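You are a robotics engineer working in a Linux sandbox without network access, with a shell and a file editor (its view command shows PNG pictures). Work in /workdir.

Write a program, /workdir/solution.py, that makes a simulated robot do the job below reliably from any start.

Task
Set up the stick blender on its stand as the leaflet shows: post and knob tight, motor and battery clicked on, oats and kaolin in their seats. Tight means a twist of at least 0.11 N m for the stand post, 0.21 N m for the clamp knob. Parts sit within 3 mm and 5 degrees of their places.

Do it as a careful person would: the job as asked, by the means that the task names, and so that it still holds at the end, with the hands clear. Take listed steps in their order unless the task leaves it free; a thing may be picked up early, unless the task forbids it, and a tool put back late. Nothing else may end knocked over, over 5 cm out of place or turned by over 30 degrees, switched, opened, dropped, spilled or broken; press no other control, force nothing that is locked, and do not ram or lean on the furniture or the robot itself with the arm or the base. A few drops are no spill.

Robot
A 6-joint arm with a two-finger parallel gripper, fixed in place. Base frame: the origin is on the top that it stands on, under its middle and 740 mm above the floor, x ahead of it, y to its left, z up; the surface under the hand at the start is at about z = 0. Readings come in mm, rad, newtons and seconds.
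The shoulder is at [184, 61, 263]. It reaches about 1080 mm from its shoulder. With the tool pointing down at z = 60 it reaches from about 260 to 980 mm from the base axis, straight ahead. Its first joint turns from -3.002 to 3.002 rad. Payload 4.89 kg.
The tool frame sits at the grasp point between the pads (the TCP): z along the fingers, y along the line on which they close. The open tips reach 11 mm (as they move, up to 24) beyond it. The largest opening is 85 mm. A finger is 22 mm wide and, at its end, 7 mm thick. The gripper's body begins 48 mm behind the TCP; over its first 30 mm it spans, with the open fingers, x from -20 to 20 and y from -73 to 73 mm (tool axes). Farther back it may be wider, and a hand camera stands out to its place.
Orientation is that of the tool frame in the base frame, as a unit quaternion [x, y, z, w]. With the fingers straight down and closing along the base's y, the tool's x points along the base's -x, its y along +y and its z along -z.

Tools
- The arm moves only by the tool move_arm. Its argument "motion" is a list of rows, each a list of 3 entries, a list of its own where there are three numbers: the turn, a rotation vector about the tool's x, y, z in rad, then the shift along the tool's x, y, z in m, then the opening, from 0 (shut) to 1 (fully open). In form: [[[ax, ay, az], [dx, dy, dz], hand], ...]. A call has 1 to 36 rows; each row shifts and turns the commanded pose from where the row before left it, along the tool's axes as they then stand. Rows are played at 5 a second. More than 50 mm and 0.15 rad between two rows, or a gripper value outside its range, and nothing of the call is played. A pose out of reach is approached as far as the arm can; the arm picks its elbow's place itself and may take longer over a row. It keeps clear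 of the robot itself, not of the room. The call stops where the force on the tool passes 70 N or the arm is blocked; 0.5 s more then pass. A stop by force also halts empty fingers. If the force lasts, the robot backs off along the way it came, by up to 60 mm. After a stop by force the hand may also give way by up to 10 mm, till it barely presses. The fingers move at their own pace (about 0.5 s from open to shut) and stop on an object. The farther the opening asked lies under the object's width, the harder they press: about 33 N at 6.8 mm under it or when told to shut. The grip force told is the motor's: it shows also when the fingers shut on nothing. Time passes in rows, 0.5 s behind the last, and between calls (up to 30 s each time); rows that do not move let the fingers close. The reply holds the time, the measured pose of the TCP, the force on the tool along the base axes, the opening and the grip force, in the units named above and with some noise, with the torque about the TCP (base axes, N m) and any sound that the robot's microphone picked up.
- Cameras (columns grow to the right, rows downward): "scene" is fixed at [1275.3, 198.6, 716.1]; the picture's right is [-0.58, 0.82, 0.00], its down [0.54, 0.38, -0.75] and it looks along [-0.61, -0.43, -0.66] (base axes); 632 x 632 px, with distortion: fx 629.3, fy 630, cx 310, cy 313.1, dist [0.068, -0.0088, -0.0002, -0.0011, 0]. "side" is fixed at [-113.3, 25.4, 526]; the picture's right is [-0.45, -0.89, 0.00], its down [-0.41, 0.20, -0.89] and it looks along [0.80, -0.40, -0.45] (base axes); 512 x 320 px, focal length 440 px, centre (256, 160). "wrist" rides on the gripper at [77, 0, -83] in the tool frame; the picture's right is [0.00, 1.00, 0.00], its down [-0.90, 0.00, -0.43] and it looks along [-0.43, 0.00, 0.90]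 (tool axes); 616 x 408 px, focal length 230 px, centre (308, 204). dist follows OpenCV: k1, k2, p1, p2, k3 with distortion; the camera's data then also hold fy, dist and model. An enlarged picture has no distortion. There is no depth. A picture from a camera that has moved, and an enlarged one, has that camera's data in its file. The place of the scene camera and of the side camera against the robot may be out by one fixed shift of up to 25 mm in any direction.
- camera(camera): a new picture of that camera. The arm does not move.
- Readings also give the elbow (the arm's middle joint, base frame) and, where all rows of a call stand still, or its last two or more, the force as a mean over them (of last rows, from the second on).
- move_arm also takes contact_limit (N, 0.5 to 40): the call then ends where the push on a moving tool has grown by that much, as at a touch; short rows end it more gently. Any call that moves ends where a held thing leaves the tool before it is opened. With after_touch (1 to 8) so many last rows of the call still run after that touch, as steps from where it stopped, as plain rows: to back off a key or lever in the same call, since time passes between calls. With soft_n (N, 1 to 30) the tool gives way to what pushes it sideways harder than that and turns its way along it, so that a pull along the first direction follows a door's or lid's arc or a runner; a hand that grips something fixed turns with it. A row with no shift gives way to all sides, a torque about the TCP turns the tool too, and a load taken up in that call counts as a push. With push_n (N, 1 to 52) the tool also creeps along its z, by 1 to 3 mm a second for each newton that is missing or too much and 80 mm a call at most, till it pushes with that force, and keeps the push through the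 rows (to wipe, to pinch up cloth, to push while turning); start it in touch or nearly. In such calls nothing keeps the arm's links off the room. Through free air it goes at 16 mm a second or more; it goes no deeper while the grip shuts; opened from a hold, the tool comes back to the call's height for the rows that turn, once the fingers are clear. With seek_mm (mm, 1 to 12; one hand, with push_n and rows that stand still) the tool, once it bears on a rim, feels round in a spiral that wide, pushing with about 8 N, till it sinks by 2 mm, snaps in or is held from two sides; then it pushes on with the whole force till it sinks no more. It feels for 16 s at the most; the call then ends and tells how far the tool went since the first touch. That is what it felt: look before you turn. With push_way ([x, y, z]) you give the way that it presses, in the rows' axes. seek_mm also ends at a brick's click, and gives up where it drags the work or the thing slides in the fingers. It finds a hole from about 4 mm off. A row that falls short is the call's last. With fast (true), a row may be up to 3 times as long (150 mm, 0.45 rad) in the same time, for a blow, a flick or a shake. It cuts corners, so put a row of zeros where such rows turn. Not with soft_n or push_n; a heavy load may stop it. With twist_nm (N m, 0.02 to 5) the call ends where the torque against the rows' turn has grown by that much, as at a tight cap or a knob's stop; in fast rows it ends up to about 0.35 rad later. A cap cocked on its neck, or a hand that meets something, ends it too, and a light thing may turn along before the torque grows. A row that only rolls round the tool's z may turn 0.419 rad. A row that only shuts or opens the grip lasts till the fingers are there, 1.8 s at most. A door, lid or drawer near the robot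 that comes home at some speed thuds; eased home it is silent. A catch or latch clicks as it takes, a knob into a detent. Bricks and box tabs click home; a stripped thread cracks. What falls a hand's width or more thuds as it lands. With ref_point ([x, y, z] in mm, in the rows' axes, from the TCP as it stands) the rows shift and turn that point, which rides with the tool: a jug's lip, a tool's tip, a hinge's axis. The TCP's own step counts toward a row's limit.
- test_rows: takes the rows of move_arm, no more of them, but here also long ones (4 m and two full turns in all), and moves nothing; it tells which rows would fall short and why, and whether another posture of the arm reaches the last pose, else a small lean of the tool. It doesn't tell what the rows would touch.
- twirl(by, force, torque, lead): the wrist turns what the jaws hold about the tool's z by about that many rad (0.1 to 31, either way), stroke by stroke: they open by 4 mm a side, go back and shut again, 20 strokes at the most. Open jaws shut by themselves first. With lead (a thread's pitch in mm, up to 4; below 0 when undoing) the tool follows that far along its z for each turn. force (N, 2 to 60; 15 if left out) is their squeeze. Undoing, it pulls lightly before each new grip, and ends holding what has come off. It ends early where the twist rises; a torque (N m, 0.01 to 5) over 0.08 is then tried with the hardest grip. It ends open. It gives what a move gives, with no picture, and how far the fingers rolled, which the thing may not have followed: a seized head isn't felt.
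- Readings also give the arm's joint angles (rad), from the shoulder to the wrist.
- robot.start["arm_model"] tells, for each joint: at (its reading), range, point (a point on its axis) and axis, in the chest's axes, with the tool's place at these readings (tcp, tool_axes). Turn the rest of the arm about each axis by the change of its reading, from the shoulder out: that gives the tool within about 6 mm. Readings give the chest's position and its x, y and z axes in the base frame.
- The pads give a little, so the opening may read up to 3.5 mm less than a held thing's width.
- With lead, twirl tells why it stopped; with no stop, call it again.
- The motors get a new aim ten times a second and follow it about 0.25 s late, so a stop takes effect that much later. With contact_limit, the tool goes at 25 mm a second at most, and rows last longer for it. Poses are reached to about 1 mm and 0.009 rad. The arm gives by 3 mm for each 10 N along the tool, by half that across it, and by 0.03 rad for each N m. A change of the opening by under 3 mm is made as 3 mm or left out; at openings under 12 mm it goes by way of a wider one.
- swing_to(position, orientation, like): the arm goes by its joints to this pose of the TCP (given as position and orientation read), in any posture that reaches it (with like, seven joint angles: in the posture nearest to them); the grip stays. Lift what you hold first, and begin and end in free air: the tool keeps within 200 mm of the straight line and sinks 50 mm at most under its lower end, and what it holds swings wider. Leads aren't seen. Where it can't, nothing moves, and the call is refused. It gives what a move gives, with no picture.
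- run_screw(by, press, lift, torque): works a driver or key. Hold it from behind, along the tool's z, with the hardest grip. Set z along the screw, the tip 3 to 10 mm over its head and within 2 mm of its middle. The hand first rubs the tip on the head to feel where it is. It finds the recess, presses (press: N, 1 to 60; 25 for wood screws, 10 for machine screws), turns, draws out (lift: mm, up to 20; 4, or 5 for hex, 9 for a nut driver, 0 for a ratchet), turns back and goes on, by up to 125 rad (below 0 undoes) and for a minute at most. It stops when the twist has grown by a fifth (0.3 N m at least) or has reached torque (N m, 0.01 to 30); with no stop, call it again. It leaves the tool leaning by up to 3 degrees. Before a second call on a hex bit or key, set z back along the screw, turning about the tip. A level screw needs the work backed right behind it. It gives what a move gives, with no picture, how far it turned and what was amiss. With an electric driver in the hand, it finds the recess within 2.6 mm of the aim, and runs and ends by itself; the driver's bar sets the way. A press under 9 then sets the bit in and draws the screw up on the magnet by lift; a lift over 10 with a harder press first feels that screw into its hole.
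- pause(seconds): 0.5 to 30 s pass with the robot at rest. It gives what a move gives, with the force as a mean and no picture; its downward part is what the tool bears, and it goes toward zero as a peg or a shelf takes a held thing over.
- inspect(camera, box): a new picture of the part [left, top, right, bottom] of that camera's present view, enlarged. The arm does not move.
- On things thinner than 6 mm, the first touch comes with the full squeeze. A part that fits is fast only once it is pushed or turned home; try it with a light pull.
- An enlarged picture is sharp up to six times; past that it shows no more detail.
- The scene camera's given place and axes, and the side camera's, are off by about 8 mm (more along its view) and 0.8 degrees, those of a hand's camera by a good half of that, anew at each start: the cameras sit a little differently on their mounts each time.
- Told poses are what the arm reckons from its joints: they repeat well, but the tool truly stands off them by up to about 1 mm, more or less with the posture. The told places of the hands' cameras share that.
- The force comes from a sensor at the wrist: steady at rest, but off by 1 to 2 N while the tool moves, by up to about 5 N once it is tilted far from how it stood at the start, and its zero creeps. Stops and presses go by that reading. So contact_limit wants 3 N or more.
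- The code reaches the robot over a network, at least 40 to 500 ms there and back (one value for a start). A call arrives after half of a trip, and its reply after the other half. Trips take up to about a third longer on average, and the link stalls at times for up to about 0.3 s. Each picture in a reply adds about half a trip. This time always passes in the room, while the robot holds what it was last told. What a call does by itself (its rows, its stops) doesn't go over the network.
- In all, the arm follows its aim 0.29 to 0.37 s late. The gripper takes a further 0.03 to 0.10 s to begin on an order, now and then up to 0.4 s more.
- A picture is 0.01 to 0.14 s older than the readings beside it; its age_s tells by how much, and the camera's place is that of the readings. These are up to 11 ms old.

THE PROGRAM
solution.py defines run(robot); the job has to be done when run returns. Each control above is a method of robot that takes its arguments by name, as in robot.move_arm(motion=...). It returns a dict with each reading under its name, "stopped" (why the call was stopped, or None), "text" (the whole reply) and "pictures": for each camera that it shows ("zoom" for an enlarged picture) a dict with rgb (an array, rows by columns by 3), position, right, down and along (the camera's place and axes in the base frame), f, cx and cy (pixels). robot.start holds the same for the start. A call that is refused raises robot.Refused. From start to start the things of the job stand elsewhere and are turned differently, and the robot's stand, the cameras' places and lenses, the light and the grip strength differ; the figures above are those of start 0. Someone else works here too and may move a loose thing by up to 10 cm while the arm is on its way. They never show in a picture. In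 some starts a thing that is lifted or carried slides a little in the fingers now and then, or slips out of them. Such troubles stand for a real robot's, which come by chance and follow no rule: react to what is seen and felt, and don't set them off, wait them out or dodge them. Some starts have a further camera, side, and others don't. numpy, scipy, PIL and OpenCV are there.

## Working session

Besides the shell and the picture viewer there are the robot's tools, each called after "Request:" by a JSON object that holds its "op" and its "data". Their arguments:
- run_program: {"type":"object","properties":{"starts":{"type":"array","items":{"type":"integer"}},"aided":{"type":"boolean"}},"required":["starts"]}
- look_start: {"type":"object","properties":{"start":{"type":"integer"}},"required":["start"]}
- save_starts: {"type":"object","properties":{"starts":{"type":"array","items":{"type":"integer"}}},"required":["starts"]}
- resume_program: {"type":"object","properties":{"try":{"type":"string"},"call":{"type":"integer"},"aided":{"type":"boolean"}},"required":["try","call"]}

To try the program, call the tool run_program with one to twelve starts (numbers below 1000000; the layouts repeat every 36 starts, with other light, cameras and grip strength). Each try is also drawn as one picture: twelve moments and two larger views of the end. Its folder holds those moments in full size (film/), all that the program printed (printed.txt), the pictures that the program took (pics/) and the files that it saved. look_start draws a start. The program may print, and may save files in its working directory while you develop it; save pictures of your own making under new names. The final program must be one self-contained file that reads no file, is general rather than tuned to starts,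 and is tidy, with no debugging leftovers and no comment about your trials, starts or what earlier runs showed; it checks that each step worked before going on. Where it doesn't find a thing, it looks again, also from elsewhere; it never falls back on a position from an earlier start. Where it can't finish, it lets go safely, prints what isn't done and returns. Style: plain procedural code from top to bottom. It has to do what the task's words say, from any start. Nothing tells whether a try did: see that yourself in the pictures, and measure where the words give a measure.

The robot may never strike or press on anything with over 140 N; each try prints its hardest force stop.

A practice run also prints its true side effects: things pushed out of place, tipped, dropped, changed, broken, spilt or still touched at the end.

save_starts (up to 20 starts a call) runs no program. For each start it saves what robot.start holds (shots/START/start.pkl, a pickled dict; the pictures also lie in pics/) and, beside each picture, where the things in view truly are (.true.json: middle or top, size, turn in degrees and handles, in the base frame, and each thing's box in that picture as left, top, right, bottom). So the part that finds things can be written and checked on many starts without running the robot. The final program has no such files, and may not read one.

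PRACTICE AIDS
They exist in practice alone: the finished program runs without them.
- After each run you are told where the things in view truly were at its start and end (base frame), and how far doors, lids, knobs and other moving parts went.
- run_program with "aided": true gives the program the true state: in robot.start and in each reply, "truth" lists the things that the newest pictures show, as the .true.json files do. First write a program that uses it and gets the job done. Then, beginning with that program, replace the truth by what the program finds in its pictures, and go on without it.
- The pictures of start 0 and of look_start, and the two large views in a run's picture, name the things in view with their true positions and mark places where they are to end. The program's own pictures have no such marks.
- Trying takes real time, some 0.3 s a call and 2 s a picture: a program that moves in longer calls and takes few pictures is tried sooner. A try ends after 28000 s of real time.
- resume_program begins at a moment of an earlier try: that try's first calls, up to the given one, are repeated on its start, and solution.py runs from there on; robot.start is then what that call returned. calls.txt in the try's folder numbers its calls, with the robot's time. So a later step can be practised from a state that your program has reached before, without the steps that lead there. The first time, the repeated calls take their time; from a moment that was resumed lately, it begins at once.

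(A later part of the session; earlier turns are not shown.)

```bash
cd /workdir; wc -l src/*.py dev/*.py; ls runs | tail; cat dev/build.sh
```

```text
   188 src/a_head.py
   160 src/b_room.py
   121 src/c_move.py
   236 src/d_edges.py
   131 src/e_see.py
   351 src/f_find.py
   105 src/g_plan.py
    94 src/h_hand.py
    14 dev/e1.py
    15 dev/e2.py
    19 dev/e3.py
    21 dev/e4.py
    22 dev/e5.py
    29 dev/e6.py
    13 dev/e7.py
    26 dev/e8.py
     6 dev/e9.py
     4 dev/env.py
    18 dev/kk.py
    75 dev/meas.py
    13 dev/mont.py
    62 dev/refine.py
     8 dev/sv.py
    44 dev/t_cal.py
    13 dev/t_plan.py
    24 dev/tools.py
    59 dev/x_core.py
    38 dev/x_kin.py
    71 dev/z_dev.py
  1980 total
014_start46
014_start53
014_start54
014_start57
014_start7
014_start84
014_start95
015_start15
015_start20
015_start84
#!/bin/bash
cd /workdir; cat src/*.py "${@/#/dev/}" > solution.py; python3 -m py_compile solution.py
```

```bash
cd /workdir; cat src/a_head.py src/b_room.py
```

```text
"""Sets up the stick blender on its stand, in the order of the leaflet.

Lengths are in mm, angles in rad, poses are 4 x 4 matrices in the base frame.
A part's own frame has its origin in the middle of its foot and z along its axis.
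"""
import itertools

import cv2
import numpy as np
from scipy.optimize import least_squares
from scipy.spatial.transform import Rotation

# ---------------------------------------------------------------- the robot

SHOULDER = np.array([60.0, 0.0, 263.0])
UPPER_ARM, FOREARM, WRIST_SIDE, WRIST_OUT, TOOL_LENGTH = 425.0, 392.2, 134.0, 99.8, 242.1
JOINT_LOW = np.array([-2.06, -1.2, 0.07, -0.6, 0.4, -2.95])
JOINT_HIGH = np.array([1.9, 1.9, 2.74, 4.4, 2.74, 2.95])
CAMERA_AT = np.array([76.9, 0.0, -82.3])
CAMERA_AXES = np.array([[0.0, -0.90259, -0.43051], [1.0, 0.0, 0.0], [0.0, -0.43051, 0.90259]])
FULL_OPENING = 85.0

# ---------------------------------------------------------------- the parts

# Outlines of the turned parts from foot to top: radius, height, whether a line shows there.
OUTLINES = {
    "post": [(16, 0, 1), (16, 6, 1), (11, 6, 1), (11, 148.7, 1), (7, 148.7, 1), (7, 160.5, 1),
             (5.5, 162.5, 0), (3.9, 162.5, 0), (3.9, 172, 0), (2, 176, 0)],
    "shaft": [(28, 0.5, 1), (28, 10, 0), (26.3, 17, 0), (21.5, 28, 0), (11.3, 41, 0), (7, 50, 0), (7, 124, 0),
              (17, 139.5, 0), (17, 164, 1), (15, 166, 1), (11, 166, 1), (11, 177, 1), (8, 180, 1)],
    "lid": [(49, 0, 0), (49, 6.5, 0), (58, 6.5, 0), (58, 9.5, 1), (24, 11.5, 1), (24, 34, 1), (18.4, 34, 1)],
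    "knob": [(11, 0, 0), (11, 5.5, 0), (16.8, 5.5, 1), (16.6, 18.5, 1), (9, 20.5, 0), (2, 21, 0)],
    "motor": [(23, 0, 1), (23, 15.2, 1), (23, 70.2, 1), (22.8, 104.3, 1), (12, 104.3, 1), (12, 112.6, 1), (9.7, 116, 1)],
    "battery": [(23, 0, 1), (23, 11.7, 1), (23, 29.6, 1), (23, 33.7, 1), (23, 39.5, 1), (20, 44, 1)],
    "oats": [(23.5, 1, 1), (23.5, 43, 0), (24.1, 43, 1), (24, 54.7, 1)],
    "kaolin": [(23.5, 1, 1), (23.5, 43, 0), (24.1, 43, 1), (24, 54.7, 1)],
}
# Half of the jug's rim from the spout's tip to where it turns into a circle; the handle is at +x.
SPOUT = [(-100.5, 0, 120), (-98.5, 3.5, 120), (-94, 5.3, 120), (-85, 7.5, 120), (-75, 11, 120), (-65, 17, 120),
         (-55, 26, 120), (-45, 35, 120), (-35, 42.5, 120), (-25, 47.8, 120), (-13.5, 50.7, 120)]
JUG_RIM, JUG_FOOT, JUG_HEIGHT = 52.4, 42.2, 120.0
HOLDER_SPAN, HOLDER_HEIGHT = 85.0, 14.0
PLATE_HALF, PLATE_TOP, RING_TOP = (117.5, 85.0), 16.0, 24.0
JUG_SEAT, STUD, OATS_SEAT, KAOLIN_SEAT = (-57.6, -25.0), (-57.6, 60.0), (80.6, -36.0), (80.6, 46.1)

# Upright cylinders that enclose each part: x, y, radius, bottom, top.
HULLS = {
    "post": [(0, 0, 16, 0, 6), (0, 0, 11, 0, 149), (0, 0, 7, 149, 163), (0, 0, 4, 163, 176)],
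    "jug": [(0, 0, 48, 0, 60), (0, 0, 54, 60, 120), (-52, 0, 22, 70, 120), (-84, 0, 17, 100, 120),
            (66, 0, 12, 98, 116), (85, 0, 8, 40, 112)],
    "shaft": [(0, 0, 28, 0, 28), (0, 0, 20, 28, 46), (0, 0, 7, 46, 125), (0, 0, 17, 125, 164), (0, 0, 11, 164, 180)],
    "lid": [(0, 0, 58, 0, 11), (0, 0, 24, 11, 34)],
    "holder": [(0, 0, 26, 0, 14), (0, 35, 9, 0, 14), (0, 48, 9, 0, 14), (0, 61, 9, 0, 14), (0, 85, 15.5, 0, 14)],
    "knob": [(0, 0, 17, 0, 21)],
    "motor": [(0, 0, 23, 0, 104), (0, 0, 11.5, 104, 116)],
    "battery": [(0, 0, 23, 0, 44)],
    "oats": [(0, 0, 24, 0, 55)],
    "kaolin": [(0, 0, 24, 0, 55)],
}
HEIGHTS = {"base": 200.0, "leaflet": 400.0, **{name: max(piece[4] for piece in hull) for name, hull in HULLS.items()}, "holder": 120.0}

# Where the parts are held: width, the height of the pads' aim with how far the TCP stays behind it, height of the middle.
WIDTHS = {"post": 22, "jug": 4, "shaft": 34, "lid": 48, "holder": 18, "knob": 33.5, "motor": 46, "battery": 46,
          "oats": 48, "kaolin": 48}
GRIP_HEIGHTS = {"post": (136, 0), "shaft": (153, 3), "lid": (24, 12), "knob": (12, 14), "motor": (82, 0), "battery": (28, 3),
                "oats": (36, 3), "kaolin": (36, 3)}
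MIDDLES = {"post": 84, "shaft": 150, "lid": 24, "knob": 12, "motor": 48, "battery": 24, "oats": 30, "kaolin": 30}
TWISTS = {"post": 0.11, "knob": 0.21}
BACK_OFF, LIFT, TALLEST = 75.0, 40.0, 182.0
UP = np.array([0.0, 0.0, 1.0])

# Colours as brightness, redness and yellowness against the table's wood: their middles and spreads.
COLOURS = {
    "wood": ((-0.1, 0, 0), (0.7, 0.055, 0.085)), "blue": ((-0.15, -0.58, -0.48), (0.6, 0.2, 0.1)),
    "teal": ((-0.3, -0.35, -0.3), (0.6, 0.12, 0.07)), "green": ((-0.9, -0.62, -0.27), (1.2, 0.35, 0.11)),
    "red": ((-0.6, 0.75, -0.18), (0.9, 0.4, 0.2)), "gold": ((-0.45, 0.08, 0.5), (0.6, 0.12, 0.28)),
    "white": ((0.3, -0.12, -0.23), (0.36, 0.06, 0.07)), "black": ((-1.4, -0.12, -0.24), (0.9, 0.12, 0.17)),
    "grey": ((0, -0.1, -0.2), (0.6, 0.08, 0.1)), "misty": ((-0.05, -0.06, -0.19), (0.3, 0.045, 0.065)),
}
# The colours of a standing part, in rings: middle, radius, height, colour and weight (below 0 where it must not show).
TOP_COLOURS = {
    "base": [((10, 0), 0, 16, "teal", 0.05), ((10, 60), 12, 16, "teal", 0.1), ((20, -65), 12, 16, "teal", 0.1),
             ((-100, 60), 12, 16, "teal", 0.1), (JUG_SEAT, 28, 16, "teal", 0.2), (JUG_SEAT, 47, 24, "black", 0.25),
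             (OATS_SEAT, 27, 24, "gold", 0.1), (OATS_SEAT, 27, 24, "teal", -0.1), (KAOLIN_SEAT, 27, 24, "white", 0.2),
             ((0, 100), 8, 16, "teal", -0.1), ((0, -100), 8, 16, "teal", -0.1)],
    "lid": [((0, 0), 48, 8, "blue", 1), ((0, 0), 68, 8, "blue", -1)],
    "knob": [((0, 0), 11, 16, "red", 1), ((0, 0), 26, 16, "red", -1)],
    "oats": [((0, 0), 17, 56, "gold", 1), ((0, 0), 34, 56, "gold", -1)],
    "kaolin": [((0, 0), 17, 56, "white", 1), ((0, 0), 34, 56, "white", -1)],
    "battery": [((0, 0), 0, 44, "black", 0.3), ((0, 0), 16, 44, "black", 0.7), ((0, 0), 34, 44, "black", -1)],
    "motor": [((0, 0), 18, 104, "black", 0.6), ((0, 0), 0, 112, "gold", 0.2), ((0, 0), 0, 40, "odd", 0.2),
              ((0, 0), 34, 104, "black", -0.6)],
    "holder": [((0, 0), 22, 8, "black", 0.5), ((0, 46), 3, 8, "black", 0.25), ((0, HOLDER_SPAN), 11, 8, "black", 0.25),
               ((0, 0), 0, 8, "black", -0.3), ((22, 50), 3, 8, "black", -0.25), ((-22, 50), 3, 8, "black", -0.25)],
    "shaft": [((0, 0), 4, 176, "black", 0.6), ((0, 0), 22, 176, "black", -0.6), ((0, 0), 14, 8, "odd", 0.3),
              ((0, 0), 0, 144, "odd", 0.1), ((0, 0), 0, 80, "odd", 0.1), ((0, 0), 45, 0, "odd", -0.2)],
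    "post": [((0, 0), 12, 8, "odd", 0.4), ((0, 0), 4, 64, "odd", 0.15), ((0, 0), 4, 120, "odd", 0.15),
             ((0, 0), 4, 152, "odd", 0.3), ((0, 0), 28, 8, "odd", -0.55), ((0, 0), 24, 152, "odd", -0.4)],
    "jug": [((0, 0), 30, 0, "misty", 0.6), ((0, 0), 25, 48, "misty", 0.2), ((0, 0), 25, 96, "misty", 0.2),
            ((0, 0), 58, 0, "wood", 0.3), ((0, 0), 58, 0, "misty", -0.3)],
}
# The colours along a lying part: height and colour.
SIDE_COLOURS = {
    "post": [(height, "odd") for height in (4, 25, 50, 75, 100, 125, 145, 158)],
    "motor": [(7, "green"), (30, "odd"), (55, "odd"), (79, "black"), (96, "black")],
    "shaft": [(8, "odd"), (25, "odd"), (70, "odd"), (105, "odd"), (150, "odd"), (173, "black")],
    "battery": [(6, "green"), (20, "black"), (38, "black")],
    "knob": [(8, "red"), (16, "red")],
    "oats": [(10, "odd"), (30, "odd"), (49, "gold")],
    "kaolin": [(10, "odd"), (30, "odd"), (49, "white")],
}

# What the program knows while it runs.
state = {}


# ---------------------------------------------------------------- poses

def unit(v):
    return v / np.maximum(np.linalg.norm(v, axis=-1, keepdims=True), 1e-12)


def pose(shift=(0, 0, 0), turn=(0, 0, 0)):
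    """The pose with this origin and rotation vector; either may be a list of them."""
    shift, turn = np.broadcast_arrays(np.asarray(shift, float), np.asarray(turn, float))
    T = np.zeros(shift.shape[:-1] + (4, 4))
    T[..., :3, :3] = Rotation.from_rotvec(turn.reshape(-1, 3).copy()).as_matrix().reshape(shift.shape + (3,))
    T[..., :3, 3] = shift
    T[..., 3, 3] = 1
    return T


def spin(angle):
    return pose(turn=np.asarray(angle, float)[..., None] * UP)


def raised(T, height):
    return pose(np.asarray(height, float)[..., None] * UP) @ T


def inverse(T):
    return np.linalg.inv(T)


def carry(T, points):
    """Points of the frame T in its parent frame."""
    return np.asarray(points, float) @ np.swapaxes(T[..., :3, :3], -1, -2) + T[..., None, :3, 3]


def turn_of(T):
    return Rotation.from_matrix(T[..., :3, :3]).as_rotvec()


def heading(T):
    return np.arctan2(T[1, 0], T[0, 0])


def lean(T):
    return np.arccos(np.clip(T[2, 2], -1, 1))


def upright(T):
    return lean(T) < 0.3


def lying(name):
    """The pose of a turned part that has rolled onto its side, with its middle over the origin."""
    outline = np.array(OUTLINES[name], float)
    tilts = np.radians(np.arange(50, 130, 0.1))
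    depth = (outline[:, :1] * np.sin(tilts) - (outline[:, 1:2] - MIDDLES[name]) * np.cos(tilts)).max(0)
    dips = np.flatnonzero((depth[1:-1] <= depth[:-2]) & (depth[1:-1] <= depth[2:])) + 1
    best = dips[np.abs(tilts[dips] - np.pi / 2).argmin()]
    return pose((0, 0, depth[best]), (0, tilts[best], 0)) @ pose((0, 0, -MIDDLES[name]))


def wrap(angle):
    return (angle + np.pi) % (2 * np.pi) - np.pi


def grid(*axes):
    return np.array(list(itertools.product(*axes)), float)


# A leaflet's frame has its origin in the middle of its lower edge and y toward its back; the board leans back.
LEAFLET_HALF = np.array([210.0, 148.5])
LEAFLET_BOARD = pose(turn=(1.1, 0, 0)) @ pose((0, LEAFLET_HALF[1], 0))


# ---------------------------------------------------------------- the arm's geometry

def arm_points(q):
    """Elbow, first wrist joint, sideways direction and outward direction of the wrist for joint angles q."""
    swing, shoulder, elbow, wrist = (q[..., k, None] for k in range(4))
    ahead = np.cos(swing) * (1, 0, 0) + np.sin(swing) * (0, 1, 0)
    at_elbow = SHOULDER + UPPER_ARM * (ahead * np.sin(shoulder) + UP * np.cos(shoulder))
    at_wrist = at_elbow + FOREARM * (ahead * np.sin(shoulder + elbow) + UP * np.cos(shoulder + elbow))
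    pitch = wrist - shoulder - elbow
    return at_elbow, at_wrist, np.cross(UP, ahead), ahead * np.cos(pitch) + UP * np.sin(pitch)


def tool_at(q):
    _, at_wrist, side, out = arm_points(q)
    z = np.cross(side, out) * np.sin(q[..., 4, None]) + side * np.cos(q[..., 4, None])
    x = np.cross(out, z) * np.sin(q[..., 5, None]) - out * np.cos(q[..., 5, None])
    T = pose(at_wrist + WRIST_SIDE * side + WRIST_OUT * out + TOOL_LENGTH * z)
    T[..., :3, :3] = np.stack([x, np.cross(z, x), z], -1)
    return T


def joints_for(T):
    """Joint angles for tool poses, elbow up, and whether they lie in the usable range."""
    x, z = T[..., :3, 0], T[..., :3, 2]
    centre = T[..., :3, 3] - TOOL_LENGTH * z - SHOULDER
    away = np.maximum(np.hypot(centre[..., 0], centre[..., 1]), WRIST_SIDE)
    swing = np.arctan2(centre[..., 1], centre[..., 0]) - np.arcsin(WRIST_SIDE / away)
    ahead = np.stack([np.cos(swing), np.sin(swing), 0 * swing], -1)
    side = np.cross(UP, ahead)
    out = unit(np.cross(z, side))
    wrist = centre - WRIST_OUT * out
    far, high = (wrist * ahead).sum(-1), wrist[..., 2]
    bend = np.clip((far ** 2 + high ** 2 - UPPER_ARM ** 2 - FOREARM ** 2) / (2 * UPPER_ARM * FOREARM), -1, 1)
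    elbow = np.arccos(bend)
    shoulder = np.arctan2(far, high) - np.arctan2(FOREARM * np.sin(elbow), UPPER_ARM + FOREARM * bend)
    q = np.stack([swing, shoulder, elbow, np.arctan2(out[..., 2], (out * ahead).sum(-1)) + shoulder + elbow,
                  np.arccos(np.clip((z * side).sum(-1), -1, 1)),
                  np.arctan2((x * np.cross(out, z)).sum(-1), -(x * out).sum(-1))], -1)
    return q, ((q > JOINT_LOW) & (q < JOINT_HIGH)).all(-1)


def tip_reach(width):
    """How far the finger tips stand beyond the TCP at this opening."""
    return np.sqrt(57.15 ** 2 - (width / 2 - 5.2) ** 2) - 32.8


def finger_balls(width, tip):
    """Balls (x, y, z, radius) that fill the two fingers in the tool frame."""
    half = width / 2
    rows = [(7.5, half + 3.5, tip - 3.5, 4), (0, half + 3.5, tip - 3.5, 4), (6.5, half + 4.5, tip - 12, 5.5),
            (5.5, half + 7, tip - 22, 7), (5, half + 9, tip - 34, 9.5), (4, half + 13, tip - 47, 13)]
    return np.unique([(a * x, b * y, z, r) for x, y, z, r in rows for a in (-1, 1) for b in (-1, 1)], axis=0)


def hand_balls(width):
    """Balls that fill the gripper behind its fingers, with the camera."""
    half = width / 2
    rows = [(0, 0.7 * half + 24, -50, 20), (0, 0.25 * half + 42, -76, 22), (0, 16, -68, 20), (0, 0, -68, 20),
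            (0, 0, -105, 42), (0, 0, -140, 44), (0, 0, -180, 45), (80, 0, -90, 25), (54, 0, -108, 14), (-52, 0, -105, 22)]
    return np.unique([(x, b * y, z, r) for x, y, z, r in rows for b in (-1, 1)], axis=0)


def tool_balls(width, shut_to=None):
    """The whole gripper at this opening; with shut_to, its tips as far out as they get while they close."""
    return np.vstack([finger_balls(width, tip_reach(width if shut_to is None else shut_to)), hand_balls(width)])


def part_balls(name, T):
    """Balls that fill a part at the pose T."""
    balls = []
    for x, y, radius, bottom, top in HULLS[name]:
        size = min(radius, (top - bottom) / 2, 18.0)
        count = 1 if radius - size < 3 else int(np.clip(4 * radius / size, 6, 14))
        ring = (radius - size if count > 1 else 0) * np.exp(2j * np.pi * np.arange(count) / count)
        for z in np.linspace(bottom + size, top - size, int(np.ceil((top - bottom - 2 * size) / (1.5 * size))) + 1):
            balls += [(x + k.real, y + k.imag, z, size if count > 1 else min(radius, size + 2)) for k in ring]
    balls = np.array(balls)
    return np.c_[carry(T, balls[:, :3]), balls[:, 3]]


# ---------------------------------------------------------------- free room

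def box(T, size):
    """A box of this size round the origin of T."""
    return inverse(T), np.asarray(size, float) / 2


def cylinders_of(name, T):
    return [(carry(T, [(x, y, (bottom + top) / 2)])[0], T[:3, 2], radius, (top - bottom) / 2)
            for x, y, radius, bottom, top in HULLS[name]]


def room(without=()):
    """The boxes and cylinders of all that stands about; while a part's place is unknown, it may stand anywhere."""
    boxes = [box(pose((30, -25, 60)), (300, 400, 90)), box(pose((-85, -160, 500)), (70, 70, 1000))] + state["fixtures"]
    if state["unknown"] and "unknown" not in without:
        boxes.append(box(pose(), (4000, 4000, 2 * TALLEST)))
    cylinders = list(state["clutter"])
    for name, T in state["poses"].items():
        if name == "base" and name not in without:
            boxes.append(box(T @ pose((0, 0, RING_TOP / 2)), (2 * PLATE_HALF[0], 2 * PLATE_HALF[1], RING_TOP)))
        elif name not in without:
            cylinders += cylinders_of(name, T)
    return boxes, cylinders


def distance(points, things):
    """From each point to the nearest of these things; below zero inside one."""
    flat = points.reshape(-1, 3).astype(np.float32)
    nearest = np.full(len(flat), 1e4, np.float32)
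    boxes, cylinders = things
    for T, half in boxes:
        out = np.abs(flat @ np.float32(T[:3, :3].T) + np.float32(T[:3, 3])) - np.float32(half)
        deepest = np.maximum(np.maximum(out[:, 0], out[:, 1]), out[:, 2])
        out = np.maximum(out, 0)
        nearest = np.minimum(nearest, np.sqrt(np.einsum("ij,ij->i", out, out)) + np.minimum(deepest, 0))
    for middle, axis, radius, half in cylinders:
        off = flat - np.float32(middle)
        along = off @ np.float32(axis)
        side = np.sqrt(np.maximum(np.einsum("ij,ij->i", off, off) - along ** 2, 0)) - np.float32(radius)
        end = np.abs(along) - np.float32(half)
        nearest = np.minimum(nearest, np.hypot(np.maximum(side, 0), np.maximum(end, 0)) + np.minimum(np.maximum(side, end), 0))
    return nearest.reshape(points.shape[:-1])


def near(things, points, reach):
    """Those of the things that may come within reach of the points."""
    low, high = points.reshape(-1, 3).min(0) - reach, points.reshape(-1, 3).max(0) + reach
    return things[0], [piece for piece in things[1]
                       if np.linalg.norm(piece[0] - np.clip(piece[0], low, high)) < np.hypot(piece[2], piece[3])]


def clearance(tools, balls, things, wide_floor=False):
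    """The least gap that hand, load and arm leave at each tool pose; -1000 where the arm can't take it.

    With wide_floor, the finger tips' gap to the table, whose height is well known, counts tenfold.
    """
    q, usable = joints_for(tools)
    gaps = np.full(usable.shape, -1000.0)
    if not usable.any():
        return gaps
    tools, (elbow, wrist, side, out) = tools[usable], arm_points(q[usable])
    hand = carry(tools, balls[:, :3])
    centre = wrist + WRIST_SIDE * side + WRIST_OUT * out
    arm = np.stack([centre, centre - 50 * out, centre - 110 * out, wrist + 60 * side, wrist - 10 * side]
                   + [wrist + share * (elbow - wrist) for share in (0.2, 0.4, 0.6, 0.8, 1.0)], 1)
    floor = hand[..., 2] - balls[:, 3]
    if wide_floor:
        floor = np.where(balls[:, 3] < 8, 10 * (floor - 1), floor - 3)
    least = np.minimum(distance(hand, near(things, hand, 90)) - balls[:, 3], floor)
    least = np.minimum(least.min(1), np.minimum(distance(arm, near(things, arm, 110)), arm[..., 2]).min(1) - 66)
    for start, end, radius in ((wrist, elbow, 52), (SHOULDER + 138 * side, elbow + 138 * side, 72),
                               (0 * side + SHOULDER, 0 * side + SHOULDER - 160 * UP, 80)):
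        off, link = hand - start[:, None], (end - start)[:, None]
        share = np.clip((off * link).sum(-1, keepdims=True) / (link * link).sum(-1, keepdims=True), 0, 1)
        least = np.minimum(least, (np.linalg.norm(off - share * link, axis=-1) - balls[:, 3]).min(1) - radius + 10)
    gaps[usable] = least
    return gaps
```

```bash
cd /workdir; cat src/c_move.py src/d_edges.py
```

```text
# ---------------------------------------------------------------- moving the arm

class Trouble(Exception):
    """A step did not go as planned."""


def take_in(reply):
    """Notes the readings of a reply."""
    state["reply"] = reply
    state["tool"] = pose(reply["position"], Rotation.from_quat(reply["orientation"]).as_rotvec())
    return reply


def straight(start, end, step=45.0, angle=0.14):
    """Tool poses along the straight way from start to end, a row apart."""
    turn, shift = turn_of(inverse(start) @ end), end[:3, 3] - start[:3, 3]
    count = max(1, int(np.ceil(max(np.linalg.norm(shift) / step, np.linalg.norm(turn) / angle) - 1e-6)))
    share = np.arange(1, count + 1)[:, None] / count
    return pose(share * shift) @ start @ pose(turn=share * turn)


def swung(start, end):
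    """Tool poses along the way on which all joints turn evenly, a row apart."""
    first, last = joints_for(np.array([start, end]))[0]
    fine = tool_at(first + np.linspace(0, 1, 241)[:, None] * (last - first))
    steps = inverse(fine[:-1]) @ fine[1:]
    length = np.r_[0, np.cumsum(np.maximum(np.linalg.norm(steps[:, :3, 3], axis=1) / 44,
                                           np.linalg.norm(turn_of(steps), axis=1) / 0.135))]
    share = np.interp(np.linspace(0, length[-1], max(1, int(np.ceil(length[-1]))) + 1)[1:], length, np.linspace(0, 1, 241))
    return tool_at(first + share[:, None] * (last - first))


def rows_for(way):
    steps = inverse(np.concatenate([[state["aim"]], way[:-1]])) @ way
    opening = float(np.clip(state["opening"] / FULL_OPENING, 0, 1))
    return [[turn.tolist(), (step[:3, 3] / 1000).tolist(), opening] for turn, step in zip(turn_of(steps), steps)]


def follow(way, rest=0, **options):
    """Plays the tool poses and then rests for some rows; True if the whole way was gone."""
    way = np.concatenate([way] + [way[-1:]] * rest)
    for first in range(0, len(way), 36):
        piece = way[first:first + 36]
        reply = take_in(state["robot"].move_arm(motion=rows_for(piece), **options))
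        cut_short = bool(reply["stopped"]) or "out of reach" in reply["text"]
        state["aim"] = state["tool"] if cut_short or "push_n" in options else piece[-1]
        if cut_short:
            return False
    return True


def move(target, step=45.0, rest=0, **options):
    return follow(straight(state["aim"], target, step), rest, **options)


def set_opening(width, rest=0):
    state["opening"] = width
    follow(np.array([state["aim"]]), rest)
    return state["reply"]["grip_width"]


def aloft(T, height, radius):
    """The pose T lifted to this height and drawn in to where the arm holds it with ease."""
    T = raised(T, max(height - T[2, 3], 0))
    outward = unit((T[:3, 3] - SHOULDER) * (1, 1, 0))
    away = (T[:3, 3] - SHOULDER) @ outward
    shifts = min(away, radius) - away + np.array(sorted(np.arange(-300, 301, 15), key=abs))
    options = pose(shifts[:, None] * outward) @ T
    q, usable = joints_for(options)
    usable &= (q[:, 2] > 0.3) & (q[:, 2] < 2.55)
    return options[usable.argmax()] if usable.any() else T


def route(start, goal, balls, things):
    """A way through free air from start to goal, over the top of all that may have been moved; or None."""
    ends = clearance(np.array([start, goal]), balls, things)
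    hang = max((T[2, 3] - carry(T, balls[:, :3])[:, 2] + balls[:, 3]).max() for T in (start, goal))
    ways = [swung(start, goal)]
    for more, radius in ((20, 2000), (90, 2000), (170, 2000), (260, 2000), (40, 700), (150, 620), (270, 560)):
        for leave, arrive in itertools.product((0, 90), repeat=2):
            first, last = start @ pose((0, 0, -leave)), goal @ pose((0, 0, -arrive))
            stops = [start] + [first] * bool(leave) + [aloft(first, TALLEST + hang + more, radius)]
            later = [aloft(last, TALLEST + hang + more, radius)] + [last] * bool(arrive) + [goal]
            if joints_for(np.array(stops[1:] + later))[1].all():
                ways.append(np.concatenate([straight(a, b) for a, b in zip(stops, stops[1:])] + [swung(stops[-1], later[0])]
                                           + [straight(a, b) for a, b in zip(later, later[1:])]))
    best, best_margin = None, -1e9
    for way in sorted(ways, key=len):
        whole = np.concatenate([[start], way])
        dense = np.stack([(2 * whole[:-1] + whole[1:]) / 3, (whole[:-1] + 2 * whole[1:]) / 3, whole[1:]], 1).reshape(-1, 4, 4)
        dense[:, :3, :3] = Rotation.from_matrix(dense[:, :3, :3]).as_matrix()
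        if np.abs(np.diff(joints_for(whole)[0], axis=0)).max() > 0.6:
            continue
        gaps = clearance(dense, balls, things)
        gone, left = (np.linalg.norm(dense[:, :3, 3] - T[:3, 3], axis=1) for T in (start, goal))
        least = np.minimum(np.minimum(ends[0] - 2 + 0.1 * gone, ends[1] - 2 + 0.1 * left), 8)
        wanted = np.minimum(np.minimum(ends[0] - 2 + 0.3 * gone, ends[1] - 2 + 0.3 * left), 35)
        between = np.min([np.linalg.norm(dense[:, :2, 3] - T[:2, 3], axis=1) for T in (start, goal)], 0) > 60
        low = (carry(dense[between], balls[:, :3])[..., 2] - balls[:, 3] < TALLEST).any()
        margin = min((gaps - wanted).min(), 0) - 6 * low
        if (gaps >= np.maximum(least, -200)).all() and margin > best_margin:
            best, best_margin = way, margin
        if best_margin == 0:
            break
    return best


def travel(goal, rest=2, insist=True):
    """Takes the hand, and what it holds, through free air to the goal; False if there is no way."""
    state["aim"] = state["tool"]
    balls = tool_balls(state["reply"]["grip_width"])
    if state["held"]:
        balls = np.vstack([balls, part_balls(*state["held"])])
    way = route(state["tool"], goal, balls, room(without=("unknown",)))
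    if way is None and insist:
        raise Trouble("there is no free way for the arm")
    if way is not None and not follow(way, rest):
        raise Trouble("the arm was stopped on its way")
    return way is not None


# ---------------------------------------------------------------- the lines that a part shows

def circle(middle, radius, height):
    """Points on a level circle, their tangents and the outward directions."""
    count = int(np.clip(radius * 2, 16, 90))
    angle = np.arange(count) * 2 * np.pi / count
    out = np.stack([np.cos(angle), np.sin(angle), 0 * angle], 1)
    return np.r_[middle, height] + radius * out, np.cross(UP, out), out


def stroke(start, end, step=4.0):
    start, end = np.asarray(start, float), np.asarray(end, float)
    count = int(np.clip(np.linalg.norm(end - start) / step, 1, 24))
    share = (np.arange(count)[:, None] + 0.5) / count
    return start + share * (end - start), np.tile(unit(end - start), (count, 1))


def flanks(low, high, eye):
    """The two lines along which the eye grazes the cone between two (radius, height) pairs."""
    slope = (high[0] - low[0]) / (high[1] - low[1])
    share = (low[0] + slope * (eye[2] - low[1])) / max(np.hypot(eye[0], eye[1]), 1e-6)
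    lines = []
    if abs(share) < 0.97:
        for side in (-1, 1):
            angle = np.arctan2(eye[1], eye[0]) + side * np.arccos(share)
            out = np.array([np.cos(angle), np.sin(angle), 0])
            lines.append(stroke(low[0] * out + low[1] * UP, high[0] * out + high[1] * UP, 3.0))
    return lines


def turned_lines(name, eye):
    outline = np.array(OUTLINES[name], float)
    lines = [circle((0, 0), radius, height)[:2] for radius, height, shows in outline if shows]
    for low, high in zip(outline, outline[1:]):
        if high[1] - low[1] > 3:
            lines += flanks(low, high, eye)
    points, tangents = (np.concatenate(x) for x in zip(*lines))
    rays = points[:, None] + unit(eye - points)[:, None] * np.geomspace(1, 170, 22)[:, None]
    girth = np.interp(rays[..., 2], outline[:, 1] + np.arange(len(outline)) * 1e-3, outline[:, 0], 0, 0)
    seen = (np.hypot(rays[..., 0], rays[..., 1]) > girth - 0.15).all(1)
    return points[seen], tangents[seen]


def ring_lines(middle, outer, lip, bore, bottom, top, eye):
    """A ring with a chamfered bore, seen from above."""
    lines = [circle(middle, outer, top)[:2], circle(middle, lip, top)[:2]]
    points, tangents, out = circle(middle, outer, bottom)
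    near = (unit(eye - points) * out).sum(1) > 0.15
    lines.append((points[near], tangents[near]))
    points, tangents, out = circle(middle, bore, bottom)
    ray = eye - points
    leaves = points + ray * ((top - bottom) / ray[:, 2:])
    far = ((ray * out).sum(1) < 0) & (np.linalg.norm(leaves[:, :2] - middle, axis=1) < bore)
    return lines + [(points[far], tangents[far])]


def base_lines(eye):
    lines = ring_lines(JUG_SEAT, 50.1, 46.6, 43.7, PLATE_TOP, RING_TOP, eye)
    for seat in (OATS_SEAT, KAOLIN_SEAT):
        lines += ring_lines(seat, 30.1, 26.6, 24.2, PLATE_TOP, RING_TOP, eye)[:2]
    (x, y), edge = PLATE_HALF, PLATE_TOP - 0.6
    for side in (-1, 1):
        lines.append(stroke((14 - x, side * y, edge), (x - 14, side * y, edge)))
        lines.append(stroke((side * x, 14 - y, edge), (side * x, y - 14, edge)))
    return tuple(np.concatenate(x) for x in zip(*lines))


def holder_lines(eye):
    lines = ring_lines((0, 0), 26.0, 20.7, 18.4, 0, HOLDER_HEIGHT, eye)
    lines += ring_lines((0, HOLDER_SPAN), 15.2, 9.3, 7.6, 0, HOLDER_HEIGHT, eye)
    points, tangents = (np.concatenate(x) for x in zip(*lines))
    free = (np.abs(points[:, 0]) > 10) | (points[:, 1] < 23) | (points[:, 1] > 74.5)
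    lines = [(points[free], tangents[free])]
    for x in (-9, 9):
        height = HOLDER_HEIGHT if (eye[0] - x) * x < 0 else 0
        lines.append(stroke((x, 27, height), (x, 70, height), 2.5))
    return tuple(np.concatenate(x) for x in zip(*lines))


def jug_rim():
    """Points along the middle of the rim, once round."""
    angle = np.radians(np.arange(97.5, 0, -7.5))
    half = np.vstack([SPOUT, np.stack([JUG_RIM * np.cos(angle), JUG_RIM * np.sin(angle), 0 * angle + JUG_HEIGHT], 1)])
    return np.vstack([half, [(JUG_RIM, 0, JUG_HEIGHT)], half[:0:-1] * (1, -1, 1)])


def jug_lines(eye):
    rim = jug_rim()
    points = np.vstack([rim, (rim + np.roll(rim, -1, 0)) / 2])
    tangents = unit(np.vstack([np.roll(rim, -1, 0) - np.roll(rim, 1, 0), np.roll(rim, -1, 0) - rim]))
    across = unit(np.cross(tangents, eye - points))
    lines = [(points + side * across, tangents) for side in (-1.15, 1.15)]
    lines.append(circle((0, 0), JUG_FOOT, 1.0)[:2])
    for points, tangents in flanks((JUG_FOOT, 0), (JUG_RIM + 0.5, JUG_HEIGHT), eye):
        if points[0, 0] > -15:
            lines.append((points, tangents))
    return tuple(np.concatenate(x) for x in zip(*lines))


def leaflet_lines(eye):
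    corners = carry(LEAFLET_BOARD, np.c_[LEAFLET_HALF * [(-1, -1), (1, -1), (1, 1), (-1, 1)], np.zeros(4)])
    return tuple(np.concatenate(x) for x in zip(*map(stroke, corners, np.roll(corners, 1, 0))))


def lines_of(name, eye):
    """Points on the lines that the part shows to an eye in its frame, and their tangents."""
    special = {"base": base_lines, "holder": holder_lines, "jug": jug_lines, "leaflet": leaflet_lines}
    return special[name](eye) if name in special else turned_lines(name, eye)


# ---------------------------------------------------------------- fitting those lines to pictures

def pixels(view, points):
    local = (points - view["at"]) @ view["axes"]
    return view["f"] * local[..., :2] / np.maximum(local[..., 2:], 1.0) + view["middle"]


def sample(image, uv, outside=0.0):
    flat = np.clip(uv.reshape(-1, 2), -10, 5000).astype(np.float32)
    padded = np.pad(flat, ((0, -len(flat) % 512), (0, 0))).reshape(-1, 512, 2)
    values = cv2.remap(image, padded, None, cv2.INTER_LINEAR, borderValue=(outside,) * 4)
    return values.reshape(-1, *image.shape[2:])[:len(flat)].reshape(uv.shape[:-1] + image.shape[2:])


def in_picture(view, uv, border=4):
    height, width = view["lab"].shape[:2]
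    return (uv > border).all(-1) & (uv[..., 0] < width - border) & (uv[..., 1] < height - border)


def normals(view, points, tangents):
    along = unit(pixels(view, points + 0.1 * tangents) - pixels(view, points))
    return np.stack([-along[..., 1], along[..., 0]], -1)


def zoom_at(view, points):
    """Pixels for each mm."""
    return view["f"] / max(np.median((points - view["at"]) @ view["axes"][:, 2]), 30.0)


def nearest_edges(view, points, tangents, reach):
    """For each point the edge that the picture shows across its line, and how clear that is (0 to 1)."""
    uv, across, scale = pixels(view, points), normals(view, points, tangents), zoom_at(view, points)
    span = max(reach * scale, 1.5)
    step = max(0.5, span / 16)
    offsets = np.arange(-np.ceil(span / step) - 2, np.ceil(span / step) + 3) * step
    line = uv[:, None] + offsets[:, None] * across[:, None]
    along = across[:, None, ::-1] * (1, -1)
    colours = np.mean([sample(view["lab"], line + k * along) for k in (-3, -1.5, 0, 1.5, 3)], 0)
    slope = np.linalg.norm(colours[:, 2:] - colours[:, :-2], axis=2) / (2 * step)
    before, middle, after = slope[:, :-2], slope[:, 1:-1], slope[:, 2:]
    clear = np.where((middle >= before) & (middle > after), middle ** 2 / (middle ** 2 + view["grain"] ** 2), 0)
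    pick = (clear * middle ** 0.3 * np.exp(-(offsets[2:-2] / span) ** 2)).argmax(1)[:, None]
    before, middle, after, clear = (np.take_along_axis(x, pick, 1)[:, 0] for x in (before, middle, after, clear))
    found = offsets[2:-2][pick[:, 0]] + step * np.clip(
        0.5 * (before - after) / np.minimum(before - 2 * middle + after, -1e-6), -1, 1)
    return uv + found[:, None] * across, across / scale, clear


def edge_scores(view, points, tangents, poses, blur):
    """How well the picture bears out the lines at each of many poses, with a leeway of blur mm."""
    placed = carry(poses, points)
    sigma = max(0.5 * blur * zoom_at(view, placed[len(poses) // 2]), 0.7)
    smooth = cv2.GaussianBlur(view["lab"], (0, 0), sigma)
    uv = pixels(view, placed)
    across = normals(view, placed, tangents @ np.swapaxes(poses[:, :3, :3], 1, 2))
    slope = np.linalg.norm(sample(smooth, uv + sigma * across) - sample(smooth, uv - sigma * across), axis=-1)
    return (in_picture(view, uv, sigma + 2) * slope / (slope + 6.0)).sum(1)


def visible_lines(name, T, view):
    points, tangents = lines_of(name, carry(inverse(T), [view["at"]])[0])
    placed = carry(T, points)
    keep = in_picture(view, pixels(view, placed)) & ~hidden(view, placed, name)
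    return points[keep], tangents[keep]


def fit(name, T, views, pivot, spread, search=None, blur=2.0):
    """The pose near T at which the part fits the pictures best, and the share of its lines found there.

    The pose may shift and turn in the frame pivot by about spread (x, y, z and the three turns).
    search lists such changes to be tried first.
    """
    spread = np.asarray(spread, float)
    free = spread > 0
    part = inverse(pivot) @ T

    def placed(change):
        return pivot @ pose(change[..., :3], change[..., 3:]) @ part

    def misfit(values, matches):
        trial = np.zeros(6)
        trial[free] = values
        T = placed(trial)
        gaps = [((pixels(view, carry(T, points)) - uv) * across).sum(1) * clear
                for view, points, uv, across, clear in matches]
        return np.concatenate(gaps + [np.repeat(0.08 * values / spread[free], 12)])

    starts = [np.zeros(6)]
    if search is not None:
        score = np.zeros(len(search))
        for view in views:
            points, tangents = visible_lines(name, T, view)
            thin = max(1, len(points) // 160)
            if len(points) > 10:
                score += thin * edge_scores(view, points[::thin], tangents[::thin], placed(search), blur)
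        starts = []
        marks = carry(placed(search), [(0, 0, 0), (0, 0, HEIGHTS[name]), (HEIGHTS[name] / 2, 0, 0)])
        for _ in range(3):
            best = score.argmax()
            starts.append(search[best].copy())
            score[np.linalg.norm(marks - marks[best], axis=2).max(1) < 2.2 * blur] = -1
    results = [(0.0, 0.0, T)]
    for change in starts:
        for reach in (1.5 * blur, blur, 1.2, 0.8):
            matches = []
            for view in views:
                points, tangents = visible_lines(name, placed(change), view)
                if len(points) > 10:
                    now = placed(change)
                    matches.append((view, points) + nearest_edges(view, carry(now, points), tangents @ now[:3, :3].T, reach))
            if not matches:
                break
            change[free] = least_squares(misfit, change[free], loss="cauchy", f_scale=0.3 * reach, args=(matches,),
                                         x_scale=np.array([1, 1, 1, 0.01, 0.01, 0.01])[free], max_nfev=6).x
        else:
            found = []
            for view, points, uv, across, clear in matches:
                gap = ((pixels(view, carry(placed(change), points)) - uv) * across).sum(1)
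                found.append(clear * np.exp(-(gap / (0.45 + 0.5 * np.linalg.norm(across[0]))) ** 2))
            found = np.concatenate(found)
            share = found.sum() / (len(found) + 15)
            results.append((share - 0.004 * np.sum((change[free] / spread[free]) ** 2) ** 0.5, share, placed(change)))
    _, share, T = max(results, key=lambda result: result[0])
    return T, share
```

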